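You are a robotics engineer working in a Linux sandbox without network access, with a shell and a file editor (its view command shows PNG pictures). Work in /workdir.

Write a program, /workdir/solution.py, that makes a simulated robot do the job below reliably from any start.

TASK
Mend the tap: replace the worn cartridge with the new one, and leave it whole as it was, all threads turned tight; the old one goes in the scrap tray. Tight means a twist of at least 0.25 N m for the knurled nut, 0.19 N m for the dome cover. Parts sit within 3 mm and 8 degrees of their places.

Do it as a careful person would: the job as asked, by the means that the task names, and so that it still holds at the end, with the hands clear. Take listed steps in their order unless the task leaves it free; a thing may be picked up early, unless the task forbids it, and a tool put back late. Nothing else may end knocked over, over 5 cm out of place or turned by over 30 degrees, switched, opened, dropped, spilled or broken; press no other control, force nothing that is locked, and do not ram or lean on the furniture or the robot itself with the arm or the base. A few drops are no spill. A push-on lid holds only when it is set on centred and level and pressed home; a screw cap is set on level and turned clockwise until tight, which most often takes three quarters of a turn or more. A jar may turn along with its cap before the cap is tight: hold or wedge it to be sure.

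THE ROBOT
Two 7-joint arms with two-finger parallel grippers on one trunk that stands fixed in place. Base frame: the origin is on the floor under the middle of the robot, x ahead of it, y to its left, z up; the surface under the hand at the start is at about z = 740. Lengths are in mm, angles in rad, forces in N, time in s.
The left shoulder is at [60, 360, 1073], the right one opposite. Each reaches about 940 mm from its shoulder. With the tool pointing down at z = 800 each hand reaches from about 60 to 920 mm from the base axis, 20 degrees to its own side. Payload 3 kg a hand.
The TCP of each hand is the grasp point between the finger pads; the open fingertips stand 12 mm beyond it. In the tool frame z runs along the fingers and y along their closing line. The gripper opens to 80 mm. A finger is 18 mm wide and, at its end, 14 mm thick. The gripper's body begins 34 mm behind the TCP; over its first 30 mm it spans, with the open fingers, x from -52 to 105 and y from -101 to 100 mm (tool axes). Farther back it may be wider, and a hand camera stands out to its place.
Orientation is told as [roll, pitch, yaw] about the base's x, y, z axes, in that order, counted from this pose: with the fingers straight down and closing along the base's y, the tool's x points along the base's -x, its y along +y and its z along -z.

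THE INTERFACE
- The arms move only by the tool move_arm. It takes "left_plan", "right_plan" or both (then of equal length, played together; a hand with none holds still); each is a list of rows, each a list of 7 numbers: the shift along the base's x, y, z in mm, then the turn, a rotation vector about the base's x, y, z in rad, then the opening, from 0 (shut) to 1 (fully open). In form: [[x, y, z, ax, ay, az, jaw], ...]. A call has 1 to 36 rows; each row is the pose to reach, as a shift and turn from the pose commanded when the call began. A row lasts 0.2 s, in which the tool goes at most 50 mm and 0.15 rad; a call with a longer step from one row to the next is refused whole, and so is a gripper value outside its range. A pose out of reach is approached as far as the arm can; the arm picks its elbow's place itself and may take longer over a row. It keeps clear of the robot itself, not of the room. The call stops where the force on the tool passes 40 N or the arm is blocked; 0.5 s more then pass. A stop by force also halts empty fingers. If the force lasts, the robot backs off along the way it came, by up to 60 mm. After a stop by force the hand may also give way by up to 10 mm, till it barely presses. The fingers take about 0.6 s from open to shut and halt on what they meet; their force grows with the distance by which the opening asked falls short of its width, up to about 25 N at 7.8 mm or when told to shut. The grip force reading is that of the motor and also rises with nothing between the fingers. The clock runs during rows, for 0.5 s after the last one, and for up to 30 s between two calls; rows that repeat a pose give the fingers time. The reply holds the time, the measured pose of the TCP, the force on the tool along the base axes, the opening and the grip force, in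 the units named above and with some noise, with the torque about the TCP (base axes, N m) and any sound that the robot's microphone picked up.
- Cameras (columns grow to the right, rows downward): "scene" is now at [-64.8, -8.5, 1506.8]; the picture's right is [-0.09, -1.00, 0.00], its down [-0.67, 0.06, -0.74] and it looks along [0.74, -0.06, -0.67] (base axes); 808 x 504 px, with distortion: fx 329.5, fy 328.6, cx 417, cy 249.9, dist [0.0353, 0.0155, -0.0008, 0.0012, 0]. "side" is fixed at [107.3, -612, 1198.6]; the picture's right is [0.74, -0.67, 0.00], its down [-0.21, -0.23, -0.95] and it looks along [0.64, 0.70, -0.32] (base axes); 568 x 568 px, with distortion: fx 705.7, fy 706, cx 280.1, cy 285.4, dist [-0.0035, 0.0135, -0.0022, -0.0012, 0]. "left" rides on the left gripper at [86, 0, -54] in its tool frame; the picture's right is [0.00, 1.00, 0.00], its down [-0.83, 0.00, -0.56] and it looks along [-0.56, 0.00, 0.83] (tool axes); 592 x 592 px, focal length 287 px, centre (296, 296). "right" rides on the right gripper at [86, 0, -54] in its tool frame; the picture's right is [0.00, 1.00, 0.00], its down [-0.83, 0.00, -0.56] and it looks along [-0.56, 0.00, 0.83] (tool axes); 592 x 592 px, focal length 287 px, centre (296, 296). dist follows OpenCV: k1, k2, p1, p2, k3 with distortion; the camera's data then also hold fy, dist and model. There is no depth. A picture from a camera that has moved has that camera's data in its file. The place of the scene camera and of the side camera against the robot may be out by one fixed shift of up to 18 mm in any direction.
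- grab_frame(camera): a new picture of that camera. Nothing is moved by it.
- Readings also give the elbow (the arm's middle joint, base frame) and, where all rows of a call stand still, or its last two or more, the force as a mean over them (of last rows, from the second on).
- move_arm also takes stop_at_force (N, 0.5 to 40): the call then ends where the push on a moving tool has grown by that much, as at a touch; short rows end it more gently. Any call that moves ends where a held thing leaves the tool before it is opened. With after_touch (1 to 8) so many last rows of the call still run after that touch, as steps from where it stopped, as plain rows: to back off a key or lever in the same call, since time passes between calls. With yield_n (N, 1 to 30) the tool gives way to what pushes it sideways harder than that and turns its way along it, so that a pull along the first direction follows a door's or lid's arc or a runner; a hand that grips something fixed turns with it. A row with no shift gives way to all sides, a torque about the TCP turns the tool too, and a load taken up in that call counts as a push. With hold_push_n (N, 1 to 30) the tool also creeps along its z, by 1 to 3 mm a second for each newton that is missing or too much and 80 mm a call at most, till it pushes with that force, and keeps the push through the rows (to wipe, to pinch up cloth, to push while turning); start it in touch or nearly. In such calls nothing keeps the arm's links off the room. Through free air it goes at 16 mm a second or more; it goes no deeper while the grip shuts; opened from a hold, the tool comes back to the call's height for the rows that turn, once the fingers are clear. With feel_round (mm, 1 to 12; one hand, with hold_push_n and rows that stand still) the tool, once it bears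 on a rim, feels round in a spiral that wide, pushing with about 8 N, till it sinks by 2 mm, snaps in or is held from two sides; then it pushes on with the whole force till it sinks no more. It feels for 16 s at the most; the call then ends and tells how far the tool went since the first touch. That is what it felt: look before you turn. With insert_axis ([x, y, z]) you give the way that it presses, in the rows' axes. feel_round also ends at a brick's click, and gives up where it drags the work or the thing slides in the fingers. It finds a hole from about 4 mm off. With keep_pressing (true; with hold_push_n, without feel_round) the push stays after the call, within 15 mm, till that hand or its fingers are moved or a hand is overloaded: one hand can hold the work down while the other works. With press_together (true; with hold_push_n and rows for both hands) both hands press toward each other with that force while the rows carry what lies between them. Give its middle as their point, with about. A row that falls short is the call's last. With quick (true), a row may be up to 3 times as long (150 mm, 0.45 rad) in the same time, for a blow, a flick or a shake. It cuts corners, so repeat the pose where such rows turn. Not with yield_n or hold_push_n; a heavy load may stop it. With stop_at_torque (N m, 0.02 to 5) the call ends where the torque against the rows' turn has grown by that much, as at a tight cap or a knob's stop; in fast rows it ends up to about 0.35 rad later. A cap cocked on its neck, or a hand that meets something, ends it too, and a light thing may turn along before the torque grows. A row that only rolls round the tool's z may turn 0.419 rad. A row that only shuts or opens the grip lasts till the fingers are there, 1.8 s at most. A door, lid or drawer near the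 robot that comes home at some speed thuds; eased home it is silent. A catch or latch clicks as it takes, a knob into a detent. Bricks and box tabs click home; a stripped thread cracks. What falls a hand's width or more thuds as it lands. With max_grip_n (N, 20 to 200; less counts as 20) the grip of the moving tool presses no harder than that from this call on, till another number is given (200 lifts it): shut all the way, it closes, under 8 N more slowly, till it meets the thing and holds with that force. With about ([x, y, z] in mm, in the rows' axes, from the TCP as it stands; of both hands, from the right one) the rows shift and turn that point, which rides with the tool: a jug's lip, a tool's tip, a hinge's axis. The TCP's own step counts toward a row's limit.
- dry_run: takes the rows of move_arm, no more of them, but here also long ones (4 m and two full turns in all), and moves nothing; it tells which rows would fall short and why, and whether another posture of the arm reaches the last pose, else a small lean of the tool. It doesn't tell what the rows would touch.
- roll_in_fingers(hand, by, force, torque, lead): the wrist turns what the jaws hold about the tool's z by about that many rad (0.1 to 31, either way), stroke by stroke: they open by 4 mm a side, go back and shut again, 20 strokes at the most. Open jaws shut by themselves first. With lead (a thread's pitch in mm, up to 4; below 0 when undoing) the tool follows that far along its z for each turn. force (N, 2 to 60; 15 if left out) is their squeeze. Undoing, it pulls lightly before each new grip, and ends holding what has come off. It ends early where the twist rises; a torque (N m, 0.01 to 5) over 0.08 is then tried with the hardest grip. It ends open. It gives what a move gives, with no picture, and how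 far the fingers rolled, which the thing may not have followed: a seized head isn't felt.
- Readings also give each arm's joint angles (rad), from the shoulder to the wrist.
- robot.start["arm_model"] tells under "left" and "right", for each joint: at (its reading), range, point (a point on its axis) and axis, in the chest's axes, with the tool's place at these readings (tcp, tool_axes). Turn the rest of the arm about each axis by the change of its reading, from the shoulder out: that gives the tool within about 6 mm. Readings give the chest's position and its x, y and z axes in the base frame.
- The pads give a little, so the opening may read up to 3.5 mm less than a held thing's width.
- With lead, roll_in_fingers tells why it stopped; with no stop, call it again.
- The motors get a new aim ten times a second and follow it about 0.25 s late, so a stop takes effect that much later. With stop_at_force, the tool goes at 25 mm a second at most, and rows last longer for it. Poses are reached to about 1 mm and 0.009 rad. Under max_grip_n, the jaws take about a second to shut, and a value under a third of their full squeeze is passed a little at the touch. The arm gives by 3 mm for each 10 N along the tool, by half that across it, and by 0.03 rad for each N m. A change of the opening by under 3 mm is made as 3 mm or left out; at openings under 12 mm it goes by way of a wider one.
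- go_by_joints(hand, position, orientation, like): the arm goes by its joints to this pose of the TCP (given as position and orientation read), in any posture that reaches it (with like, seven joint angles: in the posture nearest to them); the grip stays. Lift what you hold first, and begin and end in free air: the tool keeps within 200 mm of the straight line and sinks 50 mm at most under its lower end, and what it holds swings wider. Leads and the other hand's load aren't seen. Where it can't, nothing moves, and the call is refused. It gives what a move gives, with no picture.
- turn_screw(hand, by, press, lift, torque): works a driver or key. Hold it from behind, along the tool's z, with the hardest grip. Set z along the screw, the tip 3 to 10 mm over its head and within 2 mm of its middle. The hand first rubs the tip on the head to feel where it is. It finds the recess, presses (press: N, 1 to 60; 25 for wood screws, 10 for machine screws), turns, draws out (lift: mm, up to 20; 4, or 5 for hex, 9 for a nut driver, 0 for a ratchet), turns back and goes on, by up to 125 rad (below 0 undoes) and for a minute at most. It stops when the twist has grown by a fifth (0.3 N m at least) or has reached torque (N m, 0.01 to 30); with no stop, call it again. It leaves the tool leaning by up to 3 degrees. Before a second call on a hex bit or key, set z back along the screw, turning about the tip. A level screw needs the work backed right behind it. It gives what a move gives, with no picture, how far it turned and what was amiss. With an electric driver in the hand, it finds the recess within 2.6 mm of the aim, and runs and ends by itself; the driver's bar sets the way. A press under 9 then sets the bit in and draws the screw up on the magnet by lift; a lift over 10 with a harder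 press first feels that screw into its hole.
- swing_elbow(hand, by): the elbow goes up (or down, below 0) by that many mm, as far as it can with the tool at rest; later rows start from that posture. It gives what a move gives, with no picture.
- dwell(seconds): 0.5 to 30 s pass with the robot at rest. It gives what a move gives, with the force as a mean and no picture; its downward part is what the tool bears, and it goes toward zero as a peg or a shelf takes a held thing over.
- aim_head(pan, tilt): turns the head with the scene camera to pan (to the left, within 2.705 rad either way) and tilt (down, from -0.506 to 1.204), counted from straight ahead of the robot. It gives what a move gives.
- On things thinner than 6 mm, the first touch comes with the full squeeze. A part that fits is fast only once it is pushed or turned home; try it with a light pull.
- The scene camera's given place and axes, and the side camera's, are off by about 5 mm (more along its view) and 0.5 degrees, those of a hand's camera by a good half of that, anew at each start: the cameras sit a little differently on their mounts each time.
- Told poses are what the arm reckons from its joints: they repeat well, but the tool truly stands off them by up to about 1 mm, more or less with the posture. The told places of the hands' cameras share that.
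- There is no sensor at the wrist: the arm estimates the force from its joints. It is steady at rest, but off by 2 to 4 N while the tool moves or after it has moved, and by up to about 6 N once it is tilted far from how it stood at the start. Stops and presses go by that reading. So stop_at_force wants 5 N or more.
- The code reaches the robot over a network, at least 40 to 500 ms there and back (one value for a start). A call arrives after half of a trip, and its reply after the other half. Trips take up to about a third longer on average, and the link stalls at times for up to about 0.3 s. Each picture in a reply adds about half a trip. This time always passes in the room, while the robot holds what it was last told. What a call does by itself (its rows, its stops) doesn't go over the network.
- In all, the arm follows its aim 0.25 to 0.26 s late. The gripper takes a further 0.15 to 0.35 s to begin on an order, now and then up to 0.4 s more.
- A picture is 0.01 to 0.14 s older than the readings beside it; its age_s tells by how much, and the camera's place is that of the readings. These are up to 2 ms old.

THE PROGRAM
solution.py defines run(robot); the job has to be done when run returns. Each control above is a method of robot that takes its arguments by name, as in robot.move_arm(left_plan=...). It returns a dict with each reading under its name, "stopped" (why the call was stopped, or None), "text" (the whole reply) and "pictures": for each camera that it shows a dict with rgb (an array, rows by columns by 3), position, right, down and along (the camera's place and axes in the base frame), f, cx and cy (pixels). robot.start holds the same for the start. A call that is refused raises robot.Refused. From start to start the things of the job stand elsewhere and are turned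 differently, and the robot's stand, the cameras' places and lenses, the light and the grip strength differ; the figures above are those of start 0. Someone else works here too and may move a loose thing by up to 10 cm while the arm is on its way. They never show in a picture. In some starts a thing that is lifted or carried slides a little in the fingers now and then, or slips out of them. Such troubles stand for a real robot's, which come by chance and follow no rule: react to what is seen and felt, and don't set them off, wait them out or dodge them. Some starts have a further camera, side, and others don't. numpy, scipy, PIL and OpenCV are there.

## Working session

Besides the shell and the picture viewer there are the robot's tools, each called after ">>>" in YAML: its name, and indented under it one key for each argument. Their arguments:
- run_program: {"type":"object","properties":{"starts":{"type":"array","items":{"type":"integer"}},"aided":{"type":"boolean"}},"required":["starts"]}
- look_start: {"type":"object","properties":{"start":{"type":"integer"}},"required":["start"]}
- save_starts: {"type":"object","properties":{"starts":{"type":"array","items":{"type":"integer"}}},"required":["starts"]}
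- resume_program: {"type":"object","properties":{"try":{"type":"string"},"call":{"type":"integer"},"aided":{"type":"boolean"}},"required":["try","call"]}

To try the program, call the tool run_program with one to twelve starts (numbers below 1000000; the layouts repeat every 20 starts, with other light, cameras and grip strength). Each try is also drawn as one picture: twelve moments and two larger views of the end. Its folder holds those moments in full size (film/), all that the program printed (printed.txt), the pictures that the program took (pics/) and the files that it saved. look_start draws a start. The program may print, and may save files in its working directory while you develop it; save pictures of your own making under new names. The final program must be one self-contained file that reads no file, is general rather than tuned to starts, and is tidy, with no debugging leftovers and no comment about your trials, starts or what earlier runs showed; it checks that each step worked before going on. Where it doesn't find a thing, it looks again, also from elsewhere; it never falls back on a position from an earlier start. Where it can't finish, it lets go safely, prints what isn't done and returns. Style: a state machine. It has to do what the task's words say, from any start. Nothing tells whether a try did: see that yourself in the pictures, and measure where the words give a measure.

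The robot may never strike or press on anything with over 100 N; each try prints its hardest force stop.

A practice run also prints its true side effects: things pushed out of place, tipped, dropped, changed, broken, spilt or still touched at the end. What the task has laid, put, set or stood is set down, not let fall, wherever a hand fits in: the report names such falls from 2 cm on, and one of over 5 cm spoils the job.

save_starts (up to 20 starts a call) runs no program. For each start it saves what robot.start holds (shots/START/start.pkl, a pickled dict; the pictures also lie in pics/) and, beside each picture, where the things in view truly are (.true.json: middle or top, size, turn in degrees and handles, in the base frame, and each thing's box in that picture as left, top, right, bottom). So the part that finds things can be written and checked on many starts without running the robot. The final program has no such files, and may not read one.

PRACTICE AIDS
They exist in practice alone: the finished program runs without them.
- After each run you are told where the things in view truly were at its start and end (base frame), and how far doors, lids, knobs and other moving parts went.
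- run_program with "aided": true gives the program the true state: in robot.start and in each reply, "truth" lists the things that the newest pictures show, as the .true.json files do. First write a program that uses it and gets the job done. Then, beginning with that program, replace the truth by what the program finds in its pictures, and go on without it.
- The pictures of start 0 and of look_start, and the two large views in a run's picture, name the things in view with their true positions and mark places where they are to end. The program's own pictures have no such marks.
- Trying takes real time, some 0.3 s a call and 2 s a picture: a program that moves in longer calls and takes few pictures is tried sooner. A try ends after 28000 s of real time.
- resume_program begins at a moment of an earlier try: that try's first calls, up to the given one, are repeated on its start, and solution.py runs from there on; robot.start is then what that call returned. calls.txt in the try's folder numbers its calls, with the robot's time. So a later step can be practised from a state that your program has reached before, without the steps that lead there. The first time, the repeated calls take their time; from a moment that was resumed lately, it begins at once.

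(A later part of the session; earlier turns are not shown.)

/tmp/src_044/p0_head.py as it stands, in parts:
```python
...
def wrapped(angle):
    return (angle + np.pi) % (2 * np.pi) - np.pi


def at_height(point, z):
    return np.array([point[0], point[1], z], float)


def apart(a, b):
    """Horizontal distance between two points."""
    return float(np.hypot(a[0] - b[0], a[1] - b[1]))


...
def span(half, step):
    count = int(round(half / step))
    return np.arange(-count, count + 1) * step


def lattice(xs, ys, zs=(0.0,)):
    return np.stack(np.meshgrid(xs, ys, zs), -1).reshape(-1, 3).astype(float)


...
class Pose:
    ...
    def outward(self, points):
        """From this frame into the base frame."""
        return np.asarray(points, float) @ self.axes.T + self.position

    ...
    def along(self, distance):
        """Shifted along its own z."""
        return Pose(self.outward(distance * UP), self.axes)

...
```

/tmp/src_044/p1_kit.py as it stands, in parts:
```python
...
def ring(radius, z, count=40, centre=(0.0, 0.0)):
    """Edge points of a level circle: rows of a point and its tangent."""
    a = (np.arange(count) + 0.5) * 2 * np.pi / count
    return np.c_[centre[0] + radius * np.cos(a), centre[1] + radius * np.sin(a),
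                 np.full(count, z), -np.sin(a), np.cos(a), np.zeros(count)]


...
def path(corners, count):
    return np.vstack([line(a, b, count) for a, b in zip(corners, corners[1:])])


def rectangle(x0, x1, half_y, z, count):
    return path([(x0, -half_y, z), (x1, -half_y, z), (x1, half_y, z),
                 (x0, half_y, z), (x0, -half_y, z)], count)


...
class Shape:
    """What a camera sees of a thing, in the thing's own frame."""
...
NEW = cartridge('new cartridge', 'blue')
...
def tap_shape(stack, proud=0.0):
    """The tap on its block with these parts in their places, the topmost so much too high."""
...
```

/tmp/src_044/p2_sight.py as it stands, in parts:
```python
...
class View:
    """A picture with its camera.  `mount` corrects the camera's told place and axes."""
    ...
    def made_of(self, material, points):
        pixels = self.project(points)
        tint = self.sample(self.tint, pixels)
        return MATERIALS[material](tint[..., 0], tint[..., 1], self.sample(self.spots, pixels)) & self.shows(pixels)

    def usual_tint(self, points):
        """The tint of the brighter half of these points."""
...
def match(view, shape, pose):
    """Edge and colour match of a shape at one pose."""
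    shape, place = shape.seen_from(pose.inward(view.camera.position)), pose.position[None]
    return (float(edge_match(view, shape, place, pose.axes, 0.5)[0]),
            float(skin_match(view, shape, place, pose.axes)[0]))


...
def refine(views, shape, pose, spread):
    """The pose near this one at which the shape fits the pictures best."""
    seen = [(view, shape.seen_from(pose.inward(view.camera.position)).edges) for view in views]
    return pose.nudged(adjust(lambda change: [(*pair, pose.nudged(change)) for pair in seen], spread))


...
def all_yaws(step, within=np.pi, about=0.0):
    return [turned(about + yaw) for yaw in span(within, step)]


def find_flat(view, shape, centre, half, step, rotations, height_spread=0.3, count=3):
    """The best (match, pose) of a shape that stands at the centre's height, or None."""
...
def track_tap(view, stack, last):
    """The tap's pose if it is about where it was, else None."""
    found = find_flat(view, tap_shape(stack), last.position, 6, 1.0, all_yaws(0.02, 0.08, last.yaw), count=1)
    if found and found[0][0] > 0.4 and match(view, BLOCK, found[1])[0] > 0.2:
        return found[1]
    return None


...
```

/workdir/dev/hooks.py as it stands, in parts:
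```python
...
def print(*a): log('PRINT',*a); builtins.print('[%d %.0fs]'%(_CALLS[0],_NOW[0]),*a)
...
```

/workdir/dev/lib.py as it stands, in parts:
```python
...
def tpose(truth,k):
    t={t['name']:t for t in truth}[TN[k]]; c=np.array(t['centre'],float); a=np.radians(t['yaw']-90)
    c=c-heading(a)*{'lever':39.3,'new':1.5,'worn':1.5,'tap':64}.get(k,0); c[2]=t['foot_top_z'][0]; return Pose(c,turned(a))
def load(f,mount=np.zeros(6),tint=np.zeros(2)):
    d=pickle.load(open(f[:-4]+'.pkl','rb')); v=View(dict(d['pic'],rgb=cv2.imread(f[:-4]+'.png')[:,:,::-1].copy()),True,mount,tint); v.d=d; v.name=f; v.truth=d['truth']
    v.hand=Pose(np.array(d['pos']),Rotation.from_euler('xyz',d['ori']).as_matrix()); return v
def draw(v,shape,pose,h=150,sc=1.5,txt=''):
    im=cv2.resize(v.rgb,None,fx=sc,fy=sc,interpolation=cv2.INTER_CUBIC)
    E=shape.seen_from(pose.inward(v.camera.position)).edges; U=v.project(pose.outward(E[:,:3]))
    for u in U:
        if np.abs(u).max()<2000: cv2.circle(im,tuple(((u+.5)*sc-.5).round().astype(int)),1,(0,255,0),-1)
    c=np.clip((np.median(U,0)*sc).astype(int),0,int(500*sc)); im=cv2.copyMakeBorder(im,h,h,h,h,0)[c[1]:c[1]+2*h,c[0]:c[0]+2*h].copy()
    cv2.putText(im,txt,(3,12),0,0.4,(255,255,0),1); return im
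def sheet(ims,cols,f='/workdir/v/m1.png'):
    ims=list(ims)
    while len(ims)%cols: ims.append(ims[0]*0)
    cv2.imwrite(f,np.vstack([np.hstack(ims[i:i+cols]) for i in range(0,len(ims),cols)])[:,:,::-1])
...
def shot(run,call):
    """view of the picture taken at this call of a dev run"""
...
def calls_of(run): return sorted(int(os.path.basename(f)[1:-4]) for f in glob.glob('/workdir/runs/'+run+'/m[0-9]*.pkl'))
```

```bash
cd /workdir && sed -n 470,768p solution.py; cat dev/lib.py; cat /tmp/ed.py; grep -oh "heard: [^']*'" runs/*/log.txt | sort | uniq -c
```

```text
    return np.mean([likeness(match(view, shape, pose)) for view in views]) > part.likeness


def support(views, shape, pose):
    """How much of the pictures a shape at this pose explains: the more edges that match, the better."""
    return sum((match(view, shape, pose)[0] - 0.3)
               * len(shape.seen_from(pose.inward(view.camera.position)).edges) for view in views)


def sweep(views, shape, positions, rotations, step, count=1):
    """The best few of all these poses of a shape; the positions lie `step` apart."""
    middle, scored = positions.mean(0), []
    for axes in rotations:
        likely, score = positions, np.zeros(len(positions))
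        for view in views:
            seen = shape.seen_from(Pose(middle, axes).inward(view.camera.position))
            blur = 0.4 * step * view.focal[0] / np.linalg.norm(middle - view.camera.position)
            skin = skin_match(view, seen, likely, axes)
            keep = skin >= 0.6 * skin.max()
            likely = likely[keep]
            score = score[keep] + edge_match(view, seen, likely, axes, blur) + 0.4 * skin[keep]
        scored += [(score[i], likely[i], axes) for i in np.argsort(-score)[:20 * count]]
    best = []
    for _, position, axes in sorted(scored, key=lambda entry: -entry[0]):
        if all(np.linalg.norm(position - pose.position) > 4 * step for pose in best):
            best.append(Pose(position, axes))
            if len(best) == count:
                break
    return best


def adjust(layout, spread, reaches=(5, 4, 3, 2, 2)):
    """Robust least squares on edges.

    layout(change) yields (view, edges, pose) for a change of the unknowns, and
    `spread` tells how far each unknown may be off.  Returns the best change.
    """
    spread = np.asarray(spread, float)
    free = np.eye(len(spread))[spread > 0] * spread
    state = np.zeros(len(free))
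    for reach in reaches:
        targets = [view.nearest_edges(pose.outward(edges[:, :3]), edges[:, 3:] @ pose.axes.T, reach)
                   for view, edges, pose in layout(state @ free)]

        def misses(values):
            return np.concatenate([((view.project(pose.outward(edges[:, :3])) - places) * normals).sum(1)
                                   for (view, edges, pose), (places, normals, _)
                                   in zip(layout(values @ free), targets)])

        miss = misses(state)
        slopes = np.stack([(misses(state + nudge) - miss) * 1e3 for nudge in 1e-3 * np.eye(len(free))], 1)
        trust = np.concatenate([target[2] for target in targets])
        step = np.zeros(len(free))
        for _ in range(6):
            weight = trust * np.clip(1 - ((miss + slopes @ step) / max(0.8 * reach, 1.5)) ** 2, 0, 1) ** 2
            step = -np.linalg.solve(slopes.T @ (slopes * weight[:, None]) + np.eye(len(free)),
                                    slopes.T @ (weight * miss) + state)
        state = state + step
    return state @ free


def refine(views, shape, pose, spread):
    """The pose near this one at which the shape fits the pictures best."""
    seen = [(view, shape.seen_from(pose.inward(view.camera.position)).edges) for view in views]
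    return pose.nudged(adjust(lambda change: [(*pair, pose.nudged(change)) for pair in seen], spread))


def calibrate(views, shape, pose, height_spread):
    """From several views of one thing: the camera's mount and the thing's pose."""
    edges = [shape.seen_from(pose.inward(view.camera.position)).edges for view in views]

    def layout(change):
        for view, seen in zip(views, edges):
            view.remount(change[6:])
            yield view, seen, pose.nudged(change)

    change = adjust(layout, [5, 5, height_spread, 0, 0, 0.05] + [3] * 3 + [0.005] * 3,
                    reaches=(12, 10, 8, 6, 4, 3, 2, 2))
    for view in views:
        view.remount(change[6:])
    return change[6:], pose.nudged(change)


def all_yaws(step, within=np.pi, about=0.0):
    return [turned(about + yaw) for yaw in span(within, step)]


def find_flat(view, shape, centre, half, step, rotations, height_spread=0.3, count=3):
    """The best (match, pose) of a shape that stands at the centre's height, or None."""
    positions = centre + lattice(span(half, step), span(half, step))
    positions = positions[view.shows(view.project(positions + shape.edges[:, 2].mean() * UP))]
    if not len(positions):
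        return None
    spread = [step + 2, step + 2, height_spread, 0, 0, 0.1 * (len(rotations) > 1)]
    found = []
    for pose in sweep([view], shape, positions, rotations, step, count):
        pose = refine([view], shape, pose, spread)
        found.append((match(view, shape, pose), pose))
    return best_of(found)


def find_rectangles(view, material, length, width, centre, half, count):
    """Poses of the level rectangles of this size and material that stand out best round a point."""
    cell = 3.0
    steps, reach = span(half, cell), span(np.hypot(length, width) / 2 + 2 * cell, cell)
    points = centre + lattice(steps, steps)
    pixels = view.project(points).reshape(len(steps), -1, 2)
    plan = cv2.remap(view.log, np.clip(pixels, -10, 2000).astype(np.float32), None, cv2.INTER_LINEAR)
    grain = grain_of(plan, 1.0) * view.shows(pixels, 3)
    colour = view.made_of(material, points).reshape(grain.shape).astype(np.float32)
    best, yaws = np.zeros(grain.shape), np.zeros(grain.shape)
    for yaw in np.arange(0, np.pi, 0.05):
        local = abs(lattice(reach, reach) @ turned(yaw)).reshape(len(reach), -1, 3)
        past_end, past_side = local[..., 0] - length / 2, local[..., 1] - width / 2
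        sides, ends = (abs(past_side) < cell) & (past_end < 0), (abs(past_end) < cell) & (past_side < 0)
        inside = (past_end < 0) & (past_side < 0)
        along = (grain * np.exp(-2j * yaw)).real.astype(np.float32)
        score = (cv2.filter2D(along, -1, (sides / sides.sum() - ends / ends.sum()) / 2)
                 + 0.3 * cv2.filter2D(colour, -1, inside / inside.sum()))
        yaws[score > best] = yaw
        best = np.maximum(best, score)
    best, found = best.ravel(), []
    while len(found) < count and best.max() > 0.35:
        top = best.argmax()
        found.append(Pose(points[top], turned(yaws.ravel()[top])))
        best[np.linalg.norm(points - points[top], axis=1) < 30] = 0
    return found


def best_of(found):
    return max(filter(None, found), key=lambda entry: likeness(entry[0]), default=None)


def find_tap(view, stack, centre, half):
    """The best (match, pose) of the tap within `half` of this point on the board, or None."""
    shape, found = tap_shape(stack), []
    for block in find_rectangles(view, 'oak', 140, 200, centre + BLOCK_HEIGHT * UP, half + 130, 3):
        for yaw in (block.yaw, block.yaw + np.pi):
            axis = at_height(block.position - 15 * heading(yaw), centre[2])
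            found.append(find_flat(view, shape, axis, 21, 3.0, all_yaws(0.04, 0.08, yaw), 4, 2))
    return best_of(found)


def track_tap(view, stack, last):
    """The tap's pose if it is about where it was, else None."""
    found = find_flat(view, tap_shape(stack), last.position, 6, 1.0, all_yaws(0.02, 0.08, last.yaw), count=1)
    if found and found[0][0] > 0.4 and match(view, BLOCK, found[1])[0] > 0.2:
        return found[1]
    return None


def find_tray(view, centre, half):
    """The tray's pose within `half` of this point on the board, or None."""
    found = best_of(
        find_flat(view, TRAY, at_height(rim.position, centre[2]), 9, 3.0, all_yaws(0.05, 0.1, rim.yaw), count=1)
        for rim in find_rectangles(view, 'red', 128, 108, centre + TRAY_HEIGHT * UP, half + 90, 3))
    return found[1] if found and min(found[0]) > 0.35 else None


def find_standing(view, part, centre, half):
    """The pose of a part that stands upright within `half` of this point, or None."""
    found = find_flat(view, part.shape, centre, half, 2.0, [np.eye(3)])
    if not found or found[0][0] < (0.4 if part.shape.skins else 0.55) or found[0][1] < 0.4:
        return None
    if not part.key:
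        return found[1]
    return refine([view], part.whole, keyed([view], part, found[1]), [1, 1, 0.3, 0, 0, 0.05])


def keyed(views, part, pose):
    """A part's pose, turned about its own axis to where its handle or lug is seen."""
    return sweep(views, part.key, pose.position[None], [pose.axes @ turn for turn in all_yaws(0.035)], 0.7)[0]


def attitudes(part, step):
    """Tilt by tilt, the rotations that a fallen part may have."""
    for tilt in np.linspace(0, part.most_tilt, 1 + round(part.most_tilt / step)):
        count = 1 + int(2 * np.pi * np.sin(tilt) / step)
        yield [turned(yaw) @ pitched(tilt) for yaw in np.linspace(0, 2 * np.pi, count, endpoint=False)]


def find_resting(view, part, ground):
    """Where a part seems to rest on these points, in any attitude: pairs of support and middle."""
    shape, found = part.all_round.raised(-part.middle), []
    ground = ground[view.shows(view.project(ground), 10)]
    _, tiles = np.unique((ground[:, :2] - ground[:1, :2]) // 128, axis=0, return_inverse=True)
    for rotations in attitudes(part, np.pi / 10):
        lift = -(shape.cloud @ rotations[0].T)[:, 2].min()
        for tile in set(tiles):
            for pose in sweep([view], shape, ground[tiles == tile] + lift * UP, rotations, 4.0, 2):
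                pose = refine([view], shape, pose, [4, 4, 4, 0.2, 0.2, 0.2])
                edges, colour = match(view, shape, pose)
                if edges > 0.33 and colour > 0.3:
                    found.append((support([view], shape, pose), pose.position))
    leads = []
    for lead in sorted(found, key=lambda lead: -lead[0]):
        if all(apart(lead[1], middle) > 25 for _, middle in leads):
            leads.append(lead)
    return leads


def best_lead(leads, tried):
    """The untried one of these middles that has the most support from all views, or None."""
    fresh = [middle for _, middle in leads if all(apart(middle, other) > 15 for other in tried)]
    return max(fresh, default=None,
               key=lambda middle: sum(weight for weight, other in leads if apart(middle, other) < 15))


def find_seated(views, part, stack, tap):
    """The pose of a part if the tap looks more as if it sat squarely on top than not; else None."""
    tap = refine(views, tap_shape([]), tap, [1, 1, 0, 0, 0, 0.01])
    best, proud = max((support(views, tap_shape(stack + [part], proud), tap), proud) for proud in range(12))
    return tap.along(part.seat + proud) if best > support(views, tap_shape(stack), tap) + 30 else None


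def find_on_stem(views, tap):
    """The lever's pose if it rests on the stem, with its handle level or drooping; else None."""
    shape = LEVER.all_round + LEVER.key
    positions = tap.outward(lattice(span(3, 3), span(3, 3), LEVER.seat + np.arange(0, 22, 3)))
    rotations = [turn @ pitched(droop) for turn in all_yaws(0.06) for droop in (0.0, 0.1, 0.2)]
    pose = refine(views, shape, sweep(views, shape, positions, rotations, 3.0)[0], [2, 2, 2, 0.1, 0.1, 0.1])
    return pose if looks_like(views, LEVER, shape, pose) else None


def find_askew(views, part, middle, height_play):
    """The pose of a part in any attitude with its middle near this point, or None."""
    shape, found = part.all_round.raised(-part.middle), []
    middles = middle + lattice(span(15, 3), span(15, 3), span(height_play, 3))
    tilts = list(attitudes(part, 0.19))
    for first in range(0, len(tilts), 3):
        for pose in sweep(views, shape, middles, sum(tilts[first:first + 3], []), 3.0, 2):
            found.append(refine(views, shape, pose, [3, 3, 3, 0.1, 0.1, 0.1]).along(-part.middle))
    shape = part.all_round
    if part.key:
        shape = shape + part.key
        found = [refine(views, shape, keyed(views, part, pose), [1, 1, 1, 0.1, 0.1, 0.1]) for pose in found]
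    pose = max(found, key=lambda pose: support(views, shape, pose))
    return pose if looks_like(views, part, shape, pose) else None


def recheck(view, shape, pose):
    """The pose of a thing if it is still within a few millimetres of this one, else None."""
    found = find_flat(view, replace(shape, skins=[]), pose.position, 5, 1.0, [pose.axes], count=1)
    return found[1] if found and found[0][0] > 0.35 else None


def find_held(view, part, hand, expected):
    """A held part's pose in the hand's frame, or None.  It may have slid or tipped."""
    whole = part.shape_at(expected)
    shape = Shape(whole.edges[np.hypot(*whole.edges[:, :2].T) < 40], whole.solids,
                  outlined=whole.outlined).raised(-part.grip)
    pivot, best = hand.times(expected).along(part.grip).position, None
    for aside, down, lean in ((3, 3, 0.0), (12, 12 + part.height - part.grip, 0.42)):
        slides = lattice(span(aside, 1.0), span(1, 1.0), np.arange(-down, aside + 1)) @ hand.axes.T
        rotations = [hand.axes @ pitched(angle) @ expected.axes for angle in span(lean, 0.07)]
        pose, = sweep([view], shape, pivot + slides, rotations, 1.0)
        pose = refine([view], shape, pose, [2, 2, 2, 0.02, 0.02, 0])
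        quality = match(view, shape, pose)[0]
        if best is None or quality > best[0] + 0.08:
            best = quality, pose
        if quality > 0.7:
            break
    return best[1].along(-part.grip).seen_from(hand) if best[0] > 0.3 else None


# ---------------------------------------------------------------------- arms

FULL_OPENING = 80.0
FINGERTIP = 12.0            # beyond the TCP
CAMERA_BEHIND = 86.0        # the hand's x axis points from its camera to its fingers
EASY_REACH = 780.0          # from the shoulder, with the tool pointing down


def hand_axes(yaw, lean=0.0, cant=0.0):
    """The hand's z points to its wrist; a positive lean brings its camera up, cant tips it sideways."""
    return turned(yaw) @ Rotation.from_rotvec([cant, lean, 0.0]).as_matrix()


def hand_angles(axes):
    """Yaw, lean and cant of a hand with these axes."""
    _, _, z, w = Rotation.from_matrix(axes).as_quat()
    yaw = 2 * np.arctan2(z, w)
    cant, lean, _ = Rotation.from_matrix(turned(-yaw) @ axes).as_rotvec()
    return yaw, lean, cant


def hand_boxes(opening):
    """The left half of a hand as boxes, each by two corners: body, camera, finger and fingertip."""
    inside = opening / 2
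    return np.array([[(-60, 0, 34), (52, 101, 260)], [(-100, 0, 46), (-60, 50, 130)],
                     [(-10, inside, 8), (10, inside + 24, 34)],
                     [(-9, inside, -FINGERTIP), (9, inside + 15, 8)]])


def hand_cloud(opening):
    """Points all through the front of a hand."""
    half = np.vstack([lattice(*np.linspace(low, np.minimum(high, [60, 110, 60]), 12).T)
                      for low, high in hand_boxes(opening)])
    return np.vstack([half, half * [1, -1, 1]])
import glob,pickle,time,json,sys
for _f in sorted(glob.glob('/workdir/src/p[0-9]*.py')): exec(compile(open(_f).read(),_f,'exec'),globals())
np.set_printoptions(precision=2,suppress=True,linewidth=170)
PARTS={'lever':LEVER,'dome':DOME,'nut':NUT,'worn':WORN,'new':NEW}
TN={'lever':'mixer lever','dome':'dome cover','nut':'knurled nut','worn':'worn cartridge','new':'new cartridge','tray':'scrap tray','tap':'old mixer tap'}
def tpose(truth,k):
    t={t['name']:t for t in truth}[TN[k]]; c=np.array(t['centre'],float); a=np.radians(t['yaw']-90)
    c=c-heading(a)*{'lever':39.3,'new':1.5,'worn':1.5,'tap':64}.get(k,0); c[2]=t['foot_top_z'][0]; return Pose(c,turned(a))
def load(f,mount=np.zeros(6),tint=np.zeros(2)):
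    d=pickle.load(open(f[:-4]+'.pkl','rb')); v=View(dict(d['pic'],rgb=cv2.imread(f[:-4]+'.png')[:,:,::-1].copy()),True,mount,tint); v.d=d; v.name=f; v.truth=d['truth']
    v.hand=Pose(np.array(d['pos']),Rotation.from_euler('xyz',d['ori']).as_matrix()); return v
def draw(v,shape,pose,h=150,sc=1.5,txt=''):
    im=cv2.resize(v.rgb,None,fx=sc,fy=sc,interpolation=cv2.INTER_CUBIC)
    E=shape.seen_from(pose.inward(v.camera.position)).edges; U=v.project(pose.outward(E[:,:3]))
    for u in U:
        if np.abs(u).max()<2000: cv2.circle(im,tuple(((u+.5)*sc-.5).round().astype(int)),1,(0,255,0),-1)
    c=np.clip((np.median(U,0)*sc).astype(int),0,int(500*sc)); im=cv2.copyMakeBorder(im,h,h,h,h,0)[c[1]:c[1]+2*h,c[0]:c[0]+2*h].copy()
    cv2.putText(im,txt,(3,12),0,0.4,(255,255,0),1); return im
def sheet(ims,cols,f='/workdir/v/m1.png'):
    ims=list(ims)
    while len(ims)%cols: ims.append(ims[0]*0)
    cv2.imwrite(f,np.vstack([np.hstack(ims[i:i+cols]) for i in range(0,len(ims),cols)])[:,:,::-1])
def diff(p,t): return np.r_[p.position-t.position,np.degrees(wrapped(p.yaw-t.yaw))]
import os
BYNAME={p.name:p for p in (LEVER,DOME,NUT,WORN,NEW)}
def shot(run,call):
    """view of the picture taken at this call of a dev run"""
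    run=run if '/' in run else '/workdir/runs/'+run
    m=pickle.load(open('%s/m%03d.pkl'%(run,call),'rb'))
    calls=sorted(int(os.path.basename(f)[1:-4]) for f in glob.glob(run+'/m[0-9]*.pkl'))
    files=sorted(f for f in glob.glob(run+'/pics/*.png') if not os.path.basename(f).startswith('000_'))
    files.sort(key=lambda f:int(os.path.basename(f).split('_')[0])); f=[files[calls.index(call)+len(files)-len(calls)]]
    pic=json.load(open(f[0][:-4]+'.json')); pic['rgb']=cv2.imread(f[0])[:,:,::-1].copy()
    v=View(pic,m['cam']!='scene',m['mount'] if m['mount'] is not None else np.zeros(6),m['tint'] if m['tint'] is not None else np.zeros(2))
    v.m=m; v.truth=m['truth']; v.file=f[0]; v.stack=[BYNAME[n] for n in m['stack']]; v.tap=m['tap'] and Pose(*m['tap']); v.hand=m['hand'] and Pose(*m['hand']); v.held=m['held'] and Pose(*m['held']); v.part=BYNAME.get(m['part'])
    return v
def calls_of(run): return sorted(int(os.path.basename(f)[1:-4]) for f in glob.glob('/workdir/runs/'+run+'/m[0-9]*.pkl'))
def sub(f,a,b,n=1):
    f='/workdir/src/'+{'H':'p0_head.py','K':'p1_kit.py','S':'p2_sight.py','A':'p3_arm.py','J':'p4_job.py'}.get(f,'../'+f)
    s=open(f).read(); assert s.count(a)>=1,(f,a); assert n==0 or s.count(a)==n,(f,a,s.count(a)); open(f,'w').write(s.replace(a,b))
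def between(f,start,end,new):
    f='/workdir/src/'+{'H':'p0_head.py','K':'p1_kit.py','S':'p2_sight.py','A':'p3_arm.py','J':'p4_job.py'}.get(f,'../'+f)
    s=open(f).read(); assert s.count(start)==1,(start,s.count(start)); i=s.index(start); j=s.index(end,i+1); open(f,'w').write(s[:i]+new+s[j:])
     73 heard: pop'
     48 heard: snap'
     45 heard: thud'
```

```bash
cd /workdir && sed -n 1000,1130p solution.py
```

```text
        self.stack = [WORN, NUT, DOME, LEVER]       # what is on the tap, from the bottom up
        self.loose = {}                             # where the other parts were last known to be
        self.tight = {NUT, DOME}                    # whose threads are turned tight
        self.fastened = set()                       # put back and seen to be home
        self.scrapped = False
        self.part = None                            # the part being worked on
        self.held = None                            # its pose in the hand, while it is held
        self.spot = None                            # where it is to be put down; None for the tray
        self.astray = False                         # it has not yet been seen in a proper place
        self.proud = 0.0                            # how high it stands if it fell back on the tap
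        self.slipped = False                        # it has just left the fingers
        self.retakes = 0                            # tries left to set it down properly after a fall
        self.stance, self.bad_stances = None, []    # that of this step, and those that led to trouble

    def run(self, state=State.FIND_TAP):
        failures, steps = Counter(), 0
        while state is not State.END:
            steps, self.stance = steps + 1, None
            try:
                state = getattr(self, state.name.lower())()
            except (Trouble, self.robot.Refused, ValueError, cv2.error) as trouble:
                print(f'{state.name}: {trouble}')
                self.slipped |= isinstance(trouble, Slip)
                if self.stance and not self.slipped:
                    self.bad_stances.append(self.stance)
                failures[state, self.part] += 1
                if state in (State.GIVE_UP, State.WITHDRAW):
                    state = State.END
                else:
                    state = State.RECOVER if failures[state, self.part] <= FAILURES_ALLOWED else State.GIVE_UP
            if state in (State.CHOOSE, State.CHECK_PLACE) and steps > STEPS_ALLOWED:
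                state = State.GIVE_UP
        self.report()

    def report(self):
        missing = [f'the {part.name} is not fast in its place' for part in MENDED if part not in self.fastened]
        if not self.scrapped:
            missing.append('the worn cartridge is not in the scrap tray')
        print('Not done: ' + '; '.join(missing) + '.' if missing else 'The tap is mended.')

    # ---- the lie of the land

    def in_tray(self, points):
        return (abs(self.tray.inward(points)[..., :2]) < TRAY.edges[:, :2].max(0)).all(-1)

    def ground(self, points):
        """These points, set on what lies under them: block, tray, board or table."""
        x, y, _ = self.tap.inward(points).T
        height = np.select([(abs(x - 15) < 70) & (abs(y) < 100),
                            self.in_tray(points) if self.tray else False,
                            (abs(x - 70) < 160) & (abs(y) < 440)],
                           [BLOCK_HEIGHT, TRAY_FLOOR, 0.0], -BOARD_THICKNESS)
        return points * [1, 1, 0] + np.multiply.outer(self.board + height, UP)

    def obstacles(self, without=None):
        """Points all over what a hand could run into."""
        loose = {part: pose.outward(part.whole.cloud) for part, pose in self.loose.items()}
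        # A part that has rolled off the board's back shows that the room is free as far as it lies.
        rearmost = min((self.tap.inward(cloud)[:, 0].min() for cloud in loose.values()), default=0.0)
        backdrop = BACKDROP + [np.clip(rearmost + ROOM_BEHIND, -50, 0), 0, 0]
        clouds = [self.tap.outward(np.vstack([tap_shape(self.stack).cloud, TAP_BULK, backdrop]))]
        if self.tray:
            clouds.append(self.tray.outward(TRAY.cloud))
        return np.vstack(clouds + [cloud for part, cloud in loose.items() if part is not without])

    def seat_pose(self, part):
        return self.tap.along(part.seat)

    def stands_on_board(self, pose):
        return pose.tilt < 0.01 and abs(pose.position[2] - self.board) < 2

    # ---- moving about

    @property
    def travel_height(self):
        hanging = -self.held.outward(self.part.whole.cloud)[:, 2].min() if self.held else 0.0
        return self.board + max(TRAVEL_HEIGHT, hanging + 165)

    def rise(self):
        arm = self.arm
        if arm.aim.position[2] < self.travel_height:
            arm.go(at_height(arm.aim.position, self.travel_height), step=25)

    def travel(self, point, yaw, opening=None):
        """Up, across and down to an upright pose at or above the travel height."""
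        self.rise()
        if np.hypot(self.arm.lean, self.arm.cant) > 0.5:
            self.arm.go(lean=0.0, cant=0.0)
        self.arm.go(at_height(point, max(point[2], self.travel_height)), yaw, lean=0.0, cant=0.0, opening=opening)
        if self.held:
            self.check_grip()

    def hover(self, stance, above, opening=None):
        """Bring the hand over a stance, tilted as it will be there."""
        tilt = dict(lean=stance.lean, cant=stance.cant)
        point = stance.point + above * stance.way_out / stance.way_out[2]
        self.travel(point, stance.yaw, opening)
        if np.hypot(stance.lean, stance.cant) > 0.2:
            self.arm.go(**tilt)
        self.arm.go(point, step=25, **tilt)

    def feel_down(self, point, step, force):
        """Lower the TCP toward a point; True if the hand comes to stand on something first."""
        for _ in range(4):
            if not self.arm.move(point, step=step, stop_at_force=force):
                return False
            if self.is_blocked():
                break
        return True

    def is_blocked(self):
        """After a stop by force: whether the hand really stands on something."""
        arm = self.arm
        height = arm.pose.position[2]
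        arm.shift(-2.5, step=1.5)
        blocked = arm.pose.position[2] > height - 1.0
        arm.shift(2.5 if blocked else 0.0)
        return blocked

    def rest_place(self, arm):
        return np.array([400.0, arm.shoulder[1] * 1.35, self.board + 340])

    def park(self):
        """Take the empty hand to its resting place, and the arm to an easy posture."""
        self.travel(self.rest_place(self.arm), 0.0)
        if self.arm.upper_arm_roll > 0.6:
            self.arm.untwist()

    def use(self, arm):
        """Make this the working arm; the other one goes out of its way."""
        for other in self.arms:
```

```bash
cd /workdir && cat > /tmp/stem.py <<'EOF'
exec(open('/workdir/dev/lib.py').read())
import os
rows=[];ims=[]
STEM=Shape(rectangle(-4.45,4.45,4.45,71.5,8))
for d in sorted(glob.glob('/workdir/runs/0*')):
    if not os.path.exists(d+'/log.txt'): continue
    r=os.path.basename(d)
    if int(r[:3])<19: continue
    cs=calls_of(r)
    for i,c in enumerate(cs):
        try: m=pickle.load(open('%s/m%03d.pkl'%(d,c),'rb'))
        except Exception: continue
        if m['stack']==['new cartridge'] and m['part']=='new cartridge' and not m['held']:
            try: v=shot(r,c)
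            except Exception as e: continue
            if apart(v.camera.position,v.tap.position)>30: continue
            T={t['name']:t for t in v.truth or []}
            if 'new cartridge' not in T: continue
            true=T['new cartridge']['yaw']-T['old mixer tap']['yaw']
            f=track_tap(v,v.stack,v.tap)
            if f is None: continue
            tap=Pose(at_height(f.position,v.tap.position[2]),f.axes); w=tap.along(NEW.seat)
            a=refine([v],NEW.whole,w,[0.3,0.3,3,0,0,0.1])
            b=refine([v],NEW.whole,w,[1,1,3,0,0,0.1])
            s=refine([v],STEM,b,[1,1,3,0,0,0.1])
            k=refine([v],NEW.key,b,[1,1,3,0,0,0.1])
            e=[np.degrees(wrapped(p.yaw-tap.yaw)) for p in (a,b,s,k)]
            print(r,c,true,np.round(e,1),np.round(np.array(e)-true,1),np.round(b.position-w.position,1),round(match(v,STEM,s)[0],2))
            rows.append(np.array(e)-true); ims.append(draw(v,NEW.key,k,h=110,sc=2,txt='%s %d %.1f'%(r,true,e[3])))
rows=np.array(rows);print(rows.mean(0),rows.std(0),abs(rows).max(0))
sheet(ims[:56],8)
EOF
python /tmp/stem.py
```

```text
041_start10 313 0.0 [ 0.3  0.6 -0.5  0.3] [ 0.3  0.6 -0.5  0.3] [0.5 0.7 2.3] 0.85
041_start12 461 0.0 [-0.2 -0.3  0.  -0.3] [-0.2 -0.3  0.  -0.3] [ 0.2 -0.9  1.5] 0.79
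041_start13 339 0.0 [-0.8 -0.6 -0.3 -0.9] [-0.8 -0.6 -0.3 -0.9] [0.9 0.7 2.4] 0.85
041_start14 318 0.0 [-0.2  0.9  0.   1.3] [-0.2  0.9  0.   1.3] [0.2 1.1 4.1] 0.84
041_start16 294 0.0 [ 0.7  0.6 -0.3  0.5] [ 0.7  0.6 -0.3  0.5] [ 0.4 -0.7  0.1] 0.91
041_start2 323 0.0 [0.7 0.7 0.  0.5] [0.7 0.7 0.  0.5] [ 0.2 -0.1  0.9] 0.88
041_start3 647 0.0 [ 0.5  0.4 -0.9  0.1] [ 0.5  0.4 -0.9  0.1] [ 1.  -0.   2.8] 0.89
041_start4 321 -2.0 [-2.  -2.1 -1.7 -2.4] [-0.  -0.1  0.3 -0.4] [-0.1  0.   2.3] 0.75
041_start7 530 0.0 [ 0.9  0.9 -0.3  0.8] [ 0.9  0.9 -0.3  0.8] [ 0.3 -0.1  0.4] 0.85
041_start8 274 0.0 [0.4 0.4 0.4 0.5] [0.4 0.4 0.4 0.5] [0.3 0.  0.3] 0.9
041_start9 325 0.0 [-0.7 -0.8 -0.2 -0.5] [-0.7 -0.8 -0.2 -0.5] [ 0.1 -0.   1.5] 0.85
[ 0.15  0.24 -0.16  0.17] [0.54 0.58 0.37 0.6 ] [0.88 0.94 0.94 1.26]
```

```bash
cd /workdir && for r in 019_start13 028_start18 028_start5 041_start4 044_start79 045_start88 034_start40; do echo $r $(ls runs/$r/pics 2>/dev/null | wc -l) $(ls runs/$r/m*.pkl 2>/dev/null | wc -l); done; df -h /workdir | tail -1; for d in runs/*; do n=$(ls $d/pics 2>/dev/null | wc -l); [ $n -gt 20 ] && echo -n "$(basename $d) "; done
```

```text
019_start13 0 59
028_start18 0 422
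028_start5 0 97
041_start4 152 72
044_start79 158 0
045_start88 138 0
034_start40 152 0
/dev/vda        252G  4.2G   78G   6% /
031_start8 033_start8 034_start40 034_start41 034_start42 034_start43 034_start44 034_start45 034_start46 034_start47 034_start48 034_start49 034_start50 034_start51 039_start6 040_start17 041_start10 041_start12 041_start13 041_start14 041_start16 041_start19 041_start2 041_start3 041_start4 041_start7 041_start8 041_start9 042_start13 044_start72 044_start73 044_start74 044_start75 044_start76 044_start77 044_start78 044_start79 044_start80 044_start81 044_start82 044_start83 045_start84 045_start85 045_start86 045_start87 045_start88 045_start89 045_start90 045_start91 
```

View /workdir/v/m1.png

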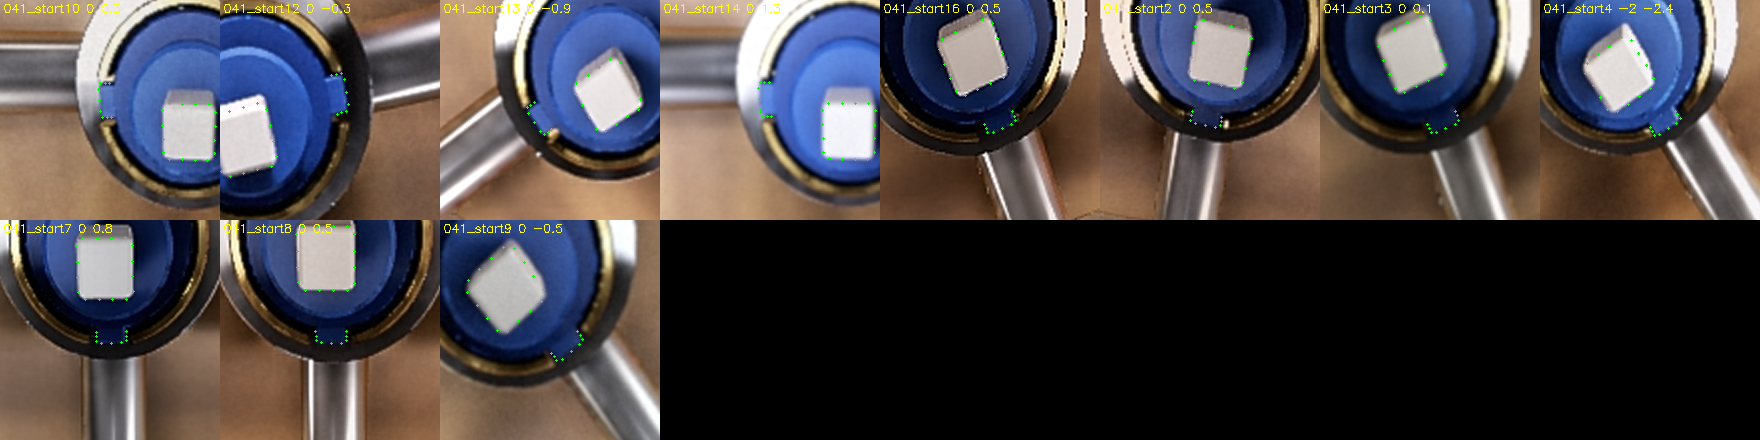

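```bash
cd /workdir && ls shots/8/ shots/8/pics | head -20; cat > /tmp/stem2.py <<'EOF'
exec(open('/workdir/dev/lib.py').read())
import os
STEM=Shape(rectangle(-4.45,4.45,4.45,71.5,8))
ims=[]
for d in sorted(glob.glob('/workdir/runs/034*')+glob.glob('/workdir/runs/04[45]*')):
    n=int(d.split('start')[1])%20
    T=None
    for f in glob.glob('/workdir/shots/%d/**/*.true.json'%n,recursive=True):
        t=json.load(open(f)); t=t if isinstance(t,list) else t.get('things',t)
        if any(x['name']=='old mixer tap' for x in t): T=t;break
    tap0=tpose(T,'tap')
    for f in sorted(glob.glob(d+'/pics/*_left.png')+glob.glob(d+'/pics/*_right.png'),key=lambda f:int(os.path.basename(f).split('_')[0])):
        pic=json.load(open(f[:-4]+'.json'))
        if apart(pic['position'],tap0.position)>32 or abs(pic['position'][2]-1006)>6: continue
        pic['rgb']=cv2.imread(f)[:,:,::-1].copy(); v=View(pic,True)
        v.tint-=v.usual_tint(tap0.position+lattice(np.arange(-200,60,10),span(420,10)))
        g=find_flat(v,tap_shape([NEW]),tap0.position,10,1.0,all_yaws(0.02,0.08,tap0.yaw),count=1)
        if not g: continue
        tap=g[1]; w=tap.along(NEW.seat)
        if v.made_of('blue',w.outward(ring(15.5,38,20)[:,:3])).mean()<0.55: continue
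        a=refine([v],NEW.whole,w,[0.3,0.3,3,0,0,0.1])
        s=refine([v],STEM,a,[1,1,3,0,0,0.1])
        e=[np.degrees(wrapped(p.yaw-tap.yaw)) for p in (a,s)]
        print(os.path.basename(d),os.path.basename(f),np.round(e,1),round(match(v,STEM,s)[0],2),flush=True)
        ims.append(draw(v,STEM,s,h=110,sc=2,txt='%s %.1f'%(os.path.basename(d),e[1])))
sheet(ims[:56],8)
EOF
timeout 560 python /tmp/stem2.py
```

```text
shots/8/:
pics
start.pkl

shots/8/pics:
000_left.json
000_left.png
000_left.true.json
000_right.json
000_right.png
000_right.true.json
000_scene.json
000_scene.png
000_scene.true.json
000_side.json
000_side.png
000_side.true.json
034_start40 367_left.png [-2.8 -2.8] 0.87
034_start40 387_left.png [ 0.1 -0.9] 0.73
034_start41 339_right.png [-0.5  0.4] 0.74
034_start41 361_left.png [1.1 0.9] 0.85
034_start42 316_left.png [2.6 2.3] 0.89
034_start42 333_left.png [0.  0.6] 0.81
034_start43 320_left.png [-1.4 -1. ] 0.87
034_start43 342_left.png [-0.9 -0.8] 0.82
034_start44 340_left.png [0.2 0.1] 0.86
034_start44 357_left.png [0.7 0.9] 0.88
034_start45 340_left.png [-1.  -0.7] 0.86
034_start45 360_left.png [0.3 0.5] 0.88
034_start46 301_left.png [0.1 0.6] 0.86
034_start46 318_left.png [0.9 0.9] 0.87
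034_start47 346_left.png [ 0.2 -0.4] 0.83
034_start47 365_left.png [ 0.1 -0.2] 0.8
034_start48 314_left.png [-0.3  0.5] 0.9
034_start48 331_left.png [0.9 0.6] 0.83
034_start49 379_left.png [ 0.6 -0. ] 0.65
034_start49 398_left.png [ 0.4 -0.3] 0.84
034_start50 320_left.png [0.8 0.7] 0.84
034_start50 349_left.png [-0.4  0.5] 0.7
034_start51 302_left.png [-0.1  0.9] 0.84
034_start51 319_left.png [-0.1  0.2] 0.85
044_start72 309_left.png [ 0.6 -0.1] 0.87
044_start72 326_left.png [-0.7 -2.1] 0.81
044_start73 316_left.png [-0.2  0.3] 0.81
044_start73 333_left.png [0.1 0.2] 0.82
044_start74 315_left.png [0.2 0.3] 0.83
044_start74 353_left.png [1.9 1.1] 0.81
044_start75 339_left.png [-0.  -0.5] 0.91
044_start75 359_left.png [-3.4  0.1] 0.82
044_start76 588_left.png [-1.2 -1. ] 0.87
044_start76 604_left.png [-0.2 -1.2] 0.81
044_start77 340_left.png [-1.3  0.7] 0.73
044_start77 357_left.png [1.2 0.5] 0.83
044_start78 323_left.png [ 0.4 -0.2] 0.85
044_start78 341_left.png [1.  0.5] 0.85
044_start79 376_left.png [3.4 4.5] 0.84
044_start79 393_left.png [4.5 3.9] 0.84
044_start80 342_left.png [-0.   0.6] 0.86
044_start80 363_left.png [0.4 0.4] 0.81
044_start81 336_right.png [-0.4  2.9] 0.76
044_start81 359_left.png [-0.4 -0.7] 0.84
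044_start82 391_left.png [-1.1 -0.4] 0.85
044_start82 408_left.png [-0.6 -0.3] 0.83
044_start83 473_left.png [2.8 3.2] 0.87
044_start83 490_left.png [2. 2.] 0.82
045_start84 340_left.png [0.5 0.1] 0.85
045_start84 357_left.png [0.6 0. ] 0.76
045_start85 341_left.png [ 0.1 -0.5] 0.88
045_start85 362_left.png [1.3 1.4] 0.85
045_start86 325_left.png [-0.4 -0.3] 0.86
045_start86 342_left.png [-0.6 -0.7] 0.84
045_start87 320_left.png [ 0.  -0.8] 0.85
045_start87 337_left.png [-0.2 -1.3] 0.64
045_start88 344_left.png [3.8 4.4] 0.81
045_start88 363_left.png [5.1 5.2] 0.82
045_start89 339_right.png [0.1 1.1] 0.74
045_start89 357_left.png [1.1 1.5] 0.84
045_start90 378_left.png [2.  1.4] 0.8
045_start90 395_left.png [0.8 1. ] 0.82
045_start91 342_left.png [-0.2 -0.1] 0.88
045_start91 359_left.png [ 0.4 -0.6] 0.85
```

```bash
cd /workdir && python - <<'EOF'
import glob,re
for f in sorted(glob.glob('runs/0[24]*/log.txt')):
    L=open(f).read().split('\n')
    for i,l in enumerate(L):
        if 'heard: pop' in l:
            j=i
            while j>0 and 'max_grip_n' not in L[j]: j-=1
            if i-j>9: break
            z=[];F=[]
            for m in L[j:i+1]:
                p=re.search(r'-> \[(.*?)\].*F \[(.*?)\]',m)
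                if p: z.append(float(p[1].split(',')[2])); F.append(float(p[2].split(',')[2]))
            print(f[5:-8],[round(a-z[0],1) for a in z[1:]],[round(F[0]-a,1) for a in F[1:]]); break
EOF
```

```text
025_start0 [0.0, 0.0, 0.1, 8.3] [4.3, 10.2, 13.9, 2.8]
025_start1 [0.0, 0.0, 9.2] [5.5, 10.2, 0.6]
025_start11 [0.0, 0.0, 7.9] [6.3, 16.0, 3.9]
025_start12 [0.0, 0.0, 0.2, 8.9] [5.0, 11.9, 16.5, 3.3]
025_start13 [0.0, 0.0, 9.5] [5.7, 15.0, 2.0]
025_start14 [] []
025_start16 [0.0, 5.6] [4.7, 2.7]
025_start17 [] []
025_start18 [] []
025_start3 [0.0, 0.0, 6.9] [4.4, 12.4, 4.0]
025_start6 [0.0, 0.0, 6.8] [4.9, 14.4, 3.2]
025_start8 [0.0, 0.0, 7.9] [6.6, 16.5, 2.1]
027_start10 [0.0, 0.0, 0.5, 10.8] [5.1, 14.8, 21.4, 2.3]
027_start12 [0.0, 0.1, 0.4, 8.9] [4.8, 11.6, 15.5, 1.2]
027_start14 [0.0, 0.1, 0.2, 9.0] [4.2, 10.2, 14.0, 2.9]
027_start16 [0.0, 0.0, 7.0] [5.2, 10.6, 1.8]
027_start17 [] []
027_start18 [0.0, 0.1, 7.5] [4.1, 8.4, 2.0]
027_start2 [0.0, 0.0, 7.8] [5.8, 15.1, 5.5]
027_start4 [0.0, 0.1, 0.4, 9.6] [4.8, 12.0, 16.3, 5.6]
027_start6 [0.0, 0.0, 8.5] [8.1, 13.9, 4.3]
027_start7 [0.0, 0.0, 8.1] [5.4, 15.0, 3.9]
027_start8 [0.0, 0.0, 7.1] [7.5, 12.6, 4.0]
027_start9 [0.0, 0.0, 7.3] [5.5, 12.3, 0.4]
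028_start0 [0.0, 0.0, 8.5] [5.0, 14.1, 3.1]
028_start1 [0.1, 0.1, 11.6] [5.2, 11.7, -0.4]
028_start11 [0.0, 0.2, 8.6] [8.0, 15.0, 2.4]
028_start13 [0.0, 0.0, 0.1, 0.4, 11.7] [4.5, 10.9, 14.3, 17.8, 3.6]
028_start15 [0.0, 0.0, 0.1, 8.5] [4.1, 10.7, 14.8, 3.3]
028_start17 [] []
028_start18 [0.0, 0.0, 0.2, 7.9] [4.4, 10.7, 14.4, 5.1]
028_start19 [0.0, 0.0, 6.7] [4.1, 8.1, 3.0]
028_start3 [0.0, 0.0, 10.3] [5.7, 14.6, 1.9]
028_start5 [] []
028_start6 [0.0, 0.0, 6.6] [4.7, 9.7, 1.0]
028_start8 [0.0, 0.0, 7.0] [7.4, 13.0, 4.4]
041_start10 [0.0, 0.0, 7.5] [5.5, 11.7, 1.2]
041_start12 [0.0, 0.0, 0.5, 10.5] [5.0, 9.6, 16.0, 3.8]
041_start13 [0.0, 0.0, 0.0, 8.8] [3.9, 10.3, 14.4, 1.1]
041_start14 [0.0, 0.0, 0.2, 10.1] [3.8, 10.7, 14.3, 1.2]
041_start16 [0.0, 0.0, 6.4] [6.4, 13.3, -0.2]
041_start19 [0.0, 0.0, 6.7] [4.0, 7.9, 1.5]
041_start2 [0.0, 0.0] [6.0, 14.1]
041_start3 [0.0, 0.1, 8.9] [5.8, 14.8, 1.4]
041_start4 [0.0, 0.0, 0.3, 9.4] [5.0, 10.0, 14.5, 1.8]
041_start7 [0.0, 0.1, 5.7] [6.2, 13.3, 0.7]
041_start8 [0.0, 0.0, 8.3] [9.4, 16.5, 2.4]
041_start9 [0.0, 0.0, 7.8] [5.2, 14.0, 2.0]
```

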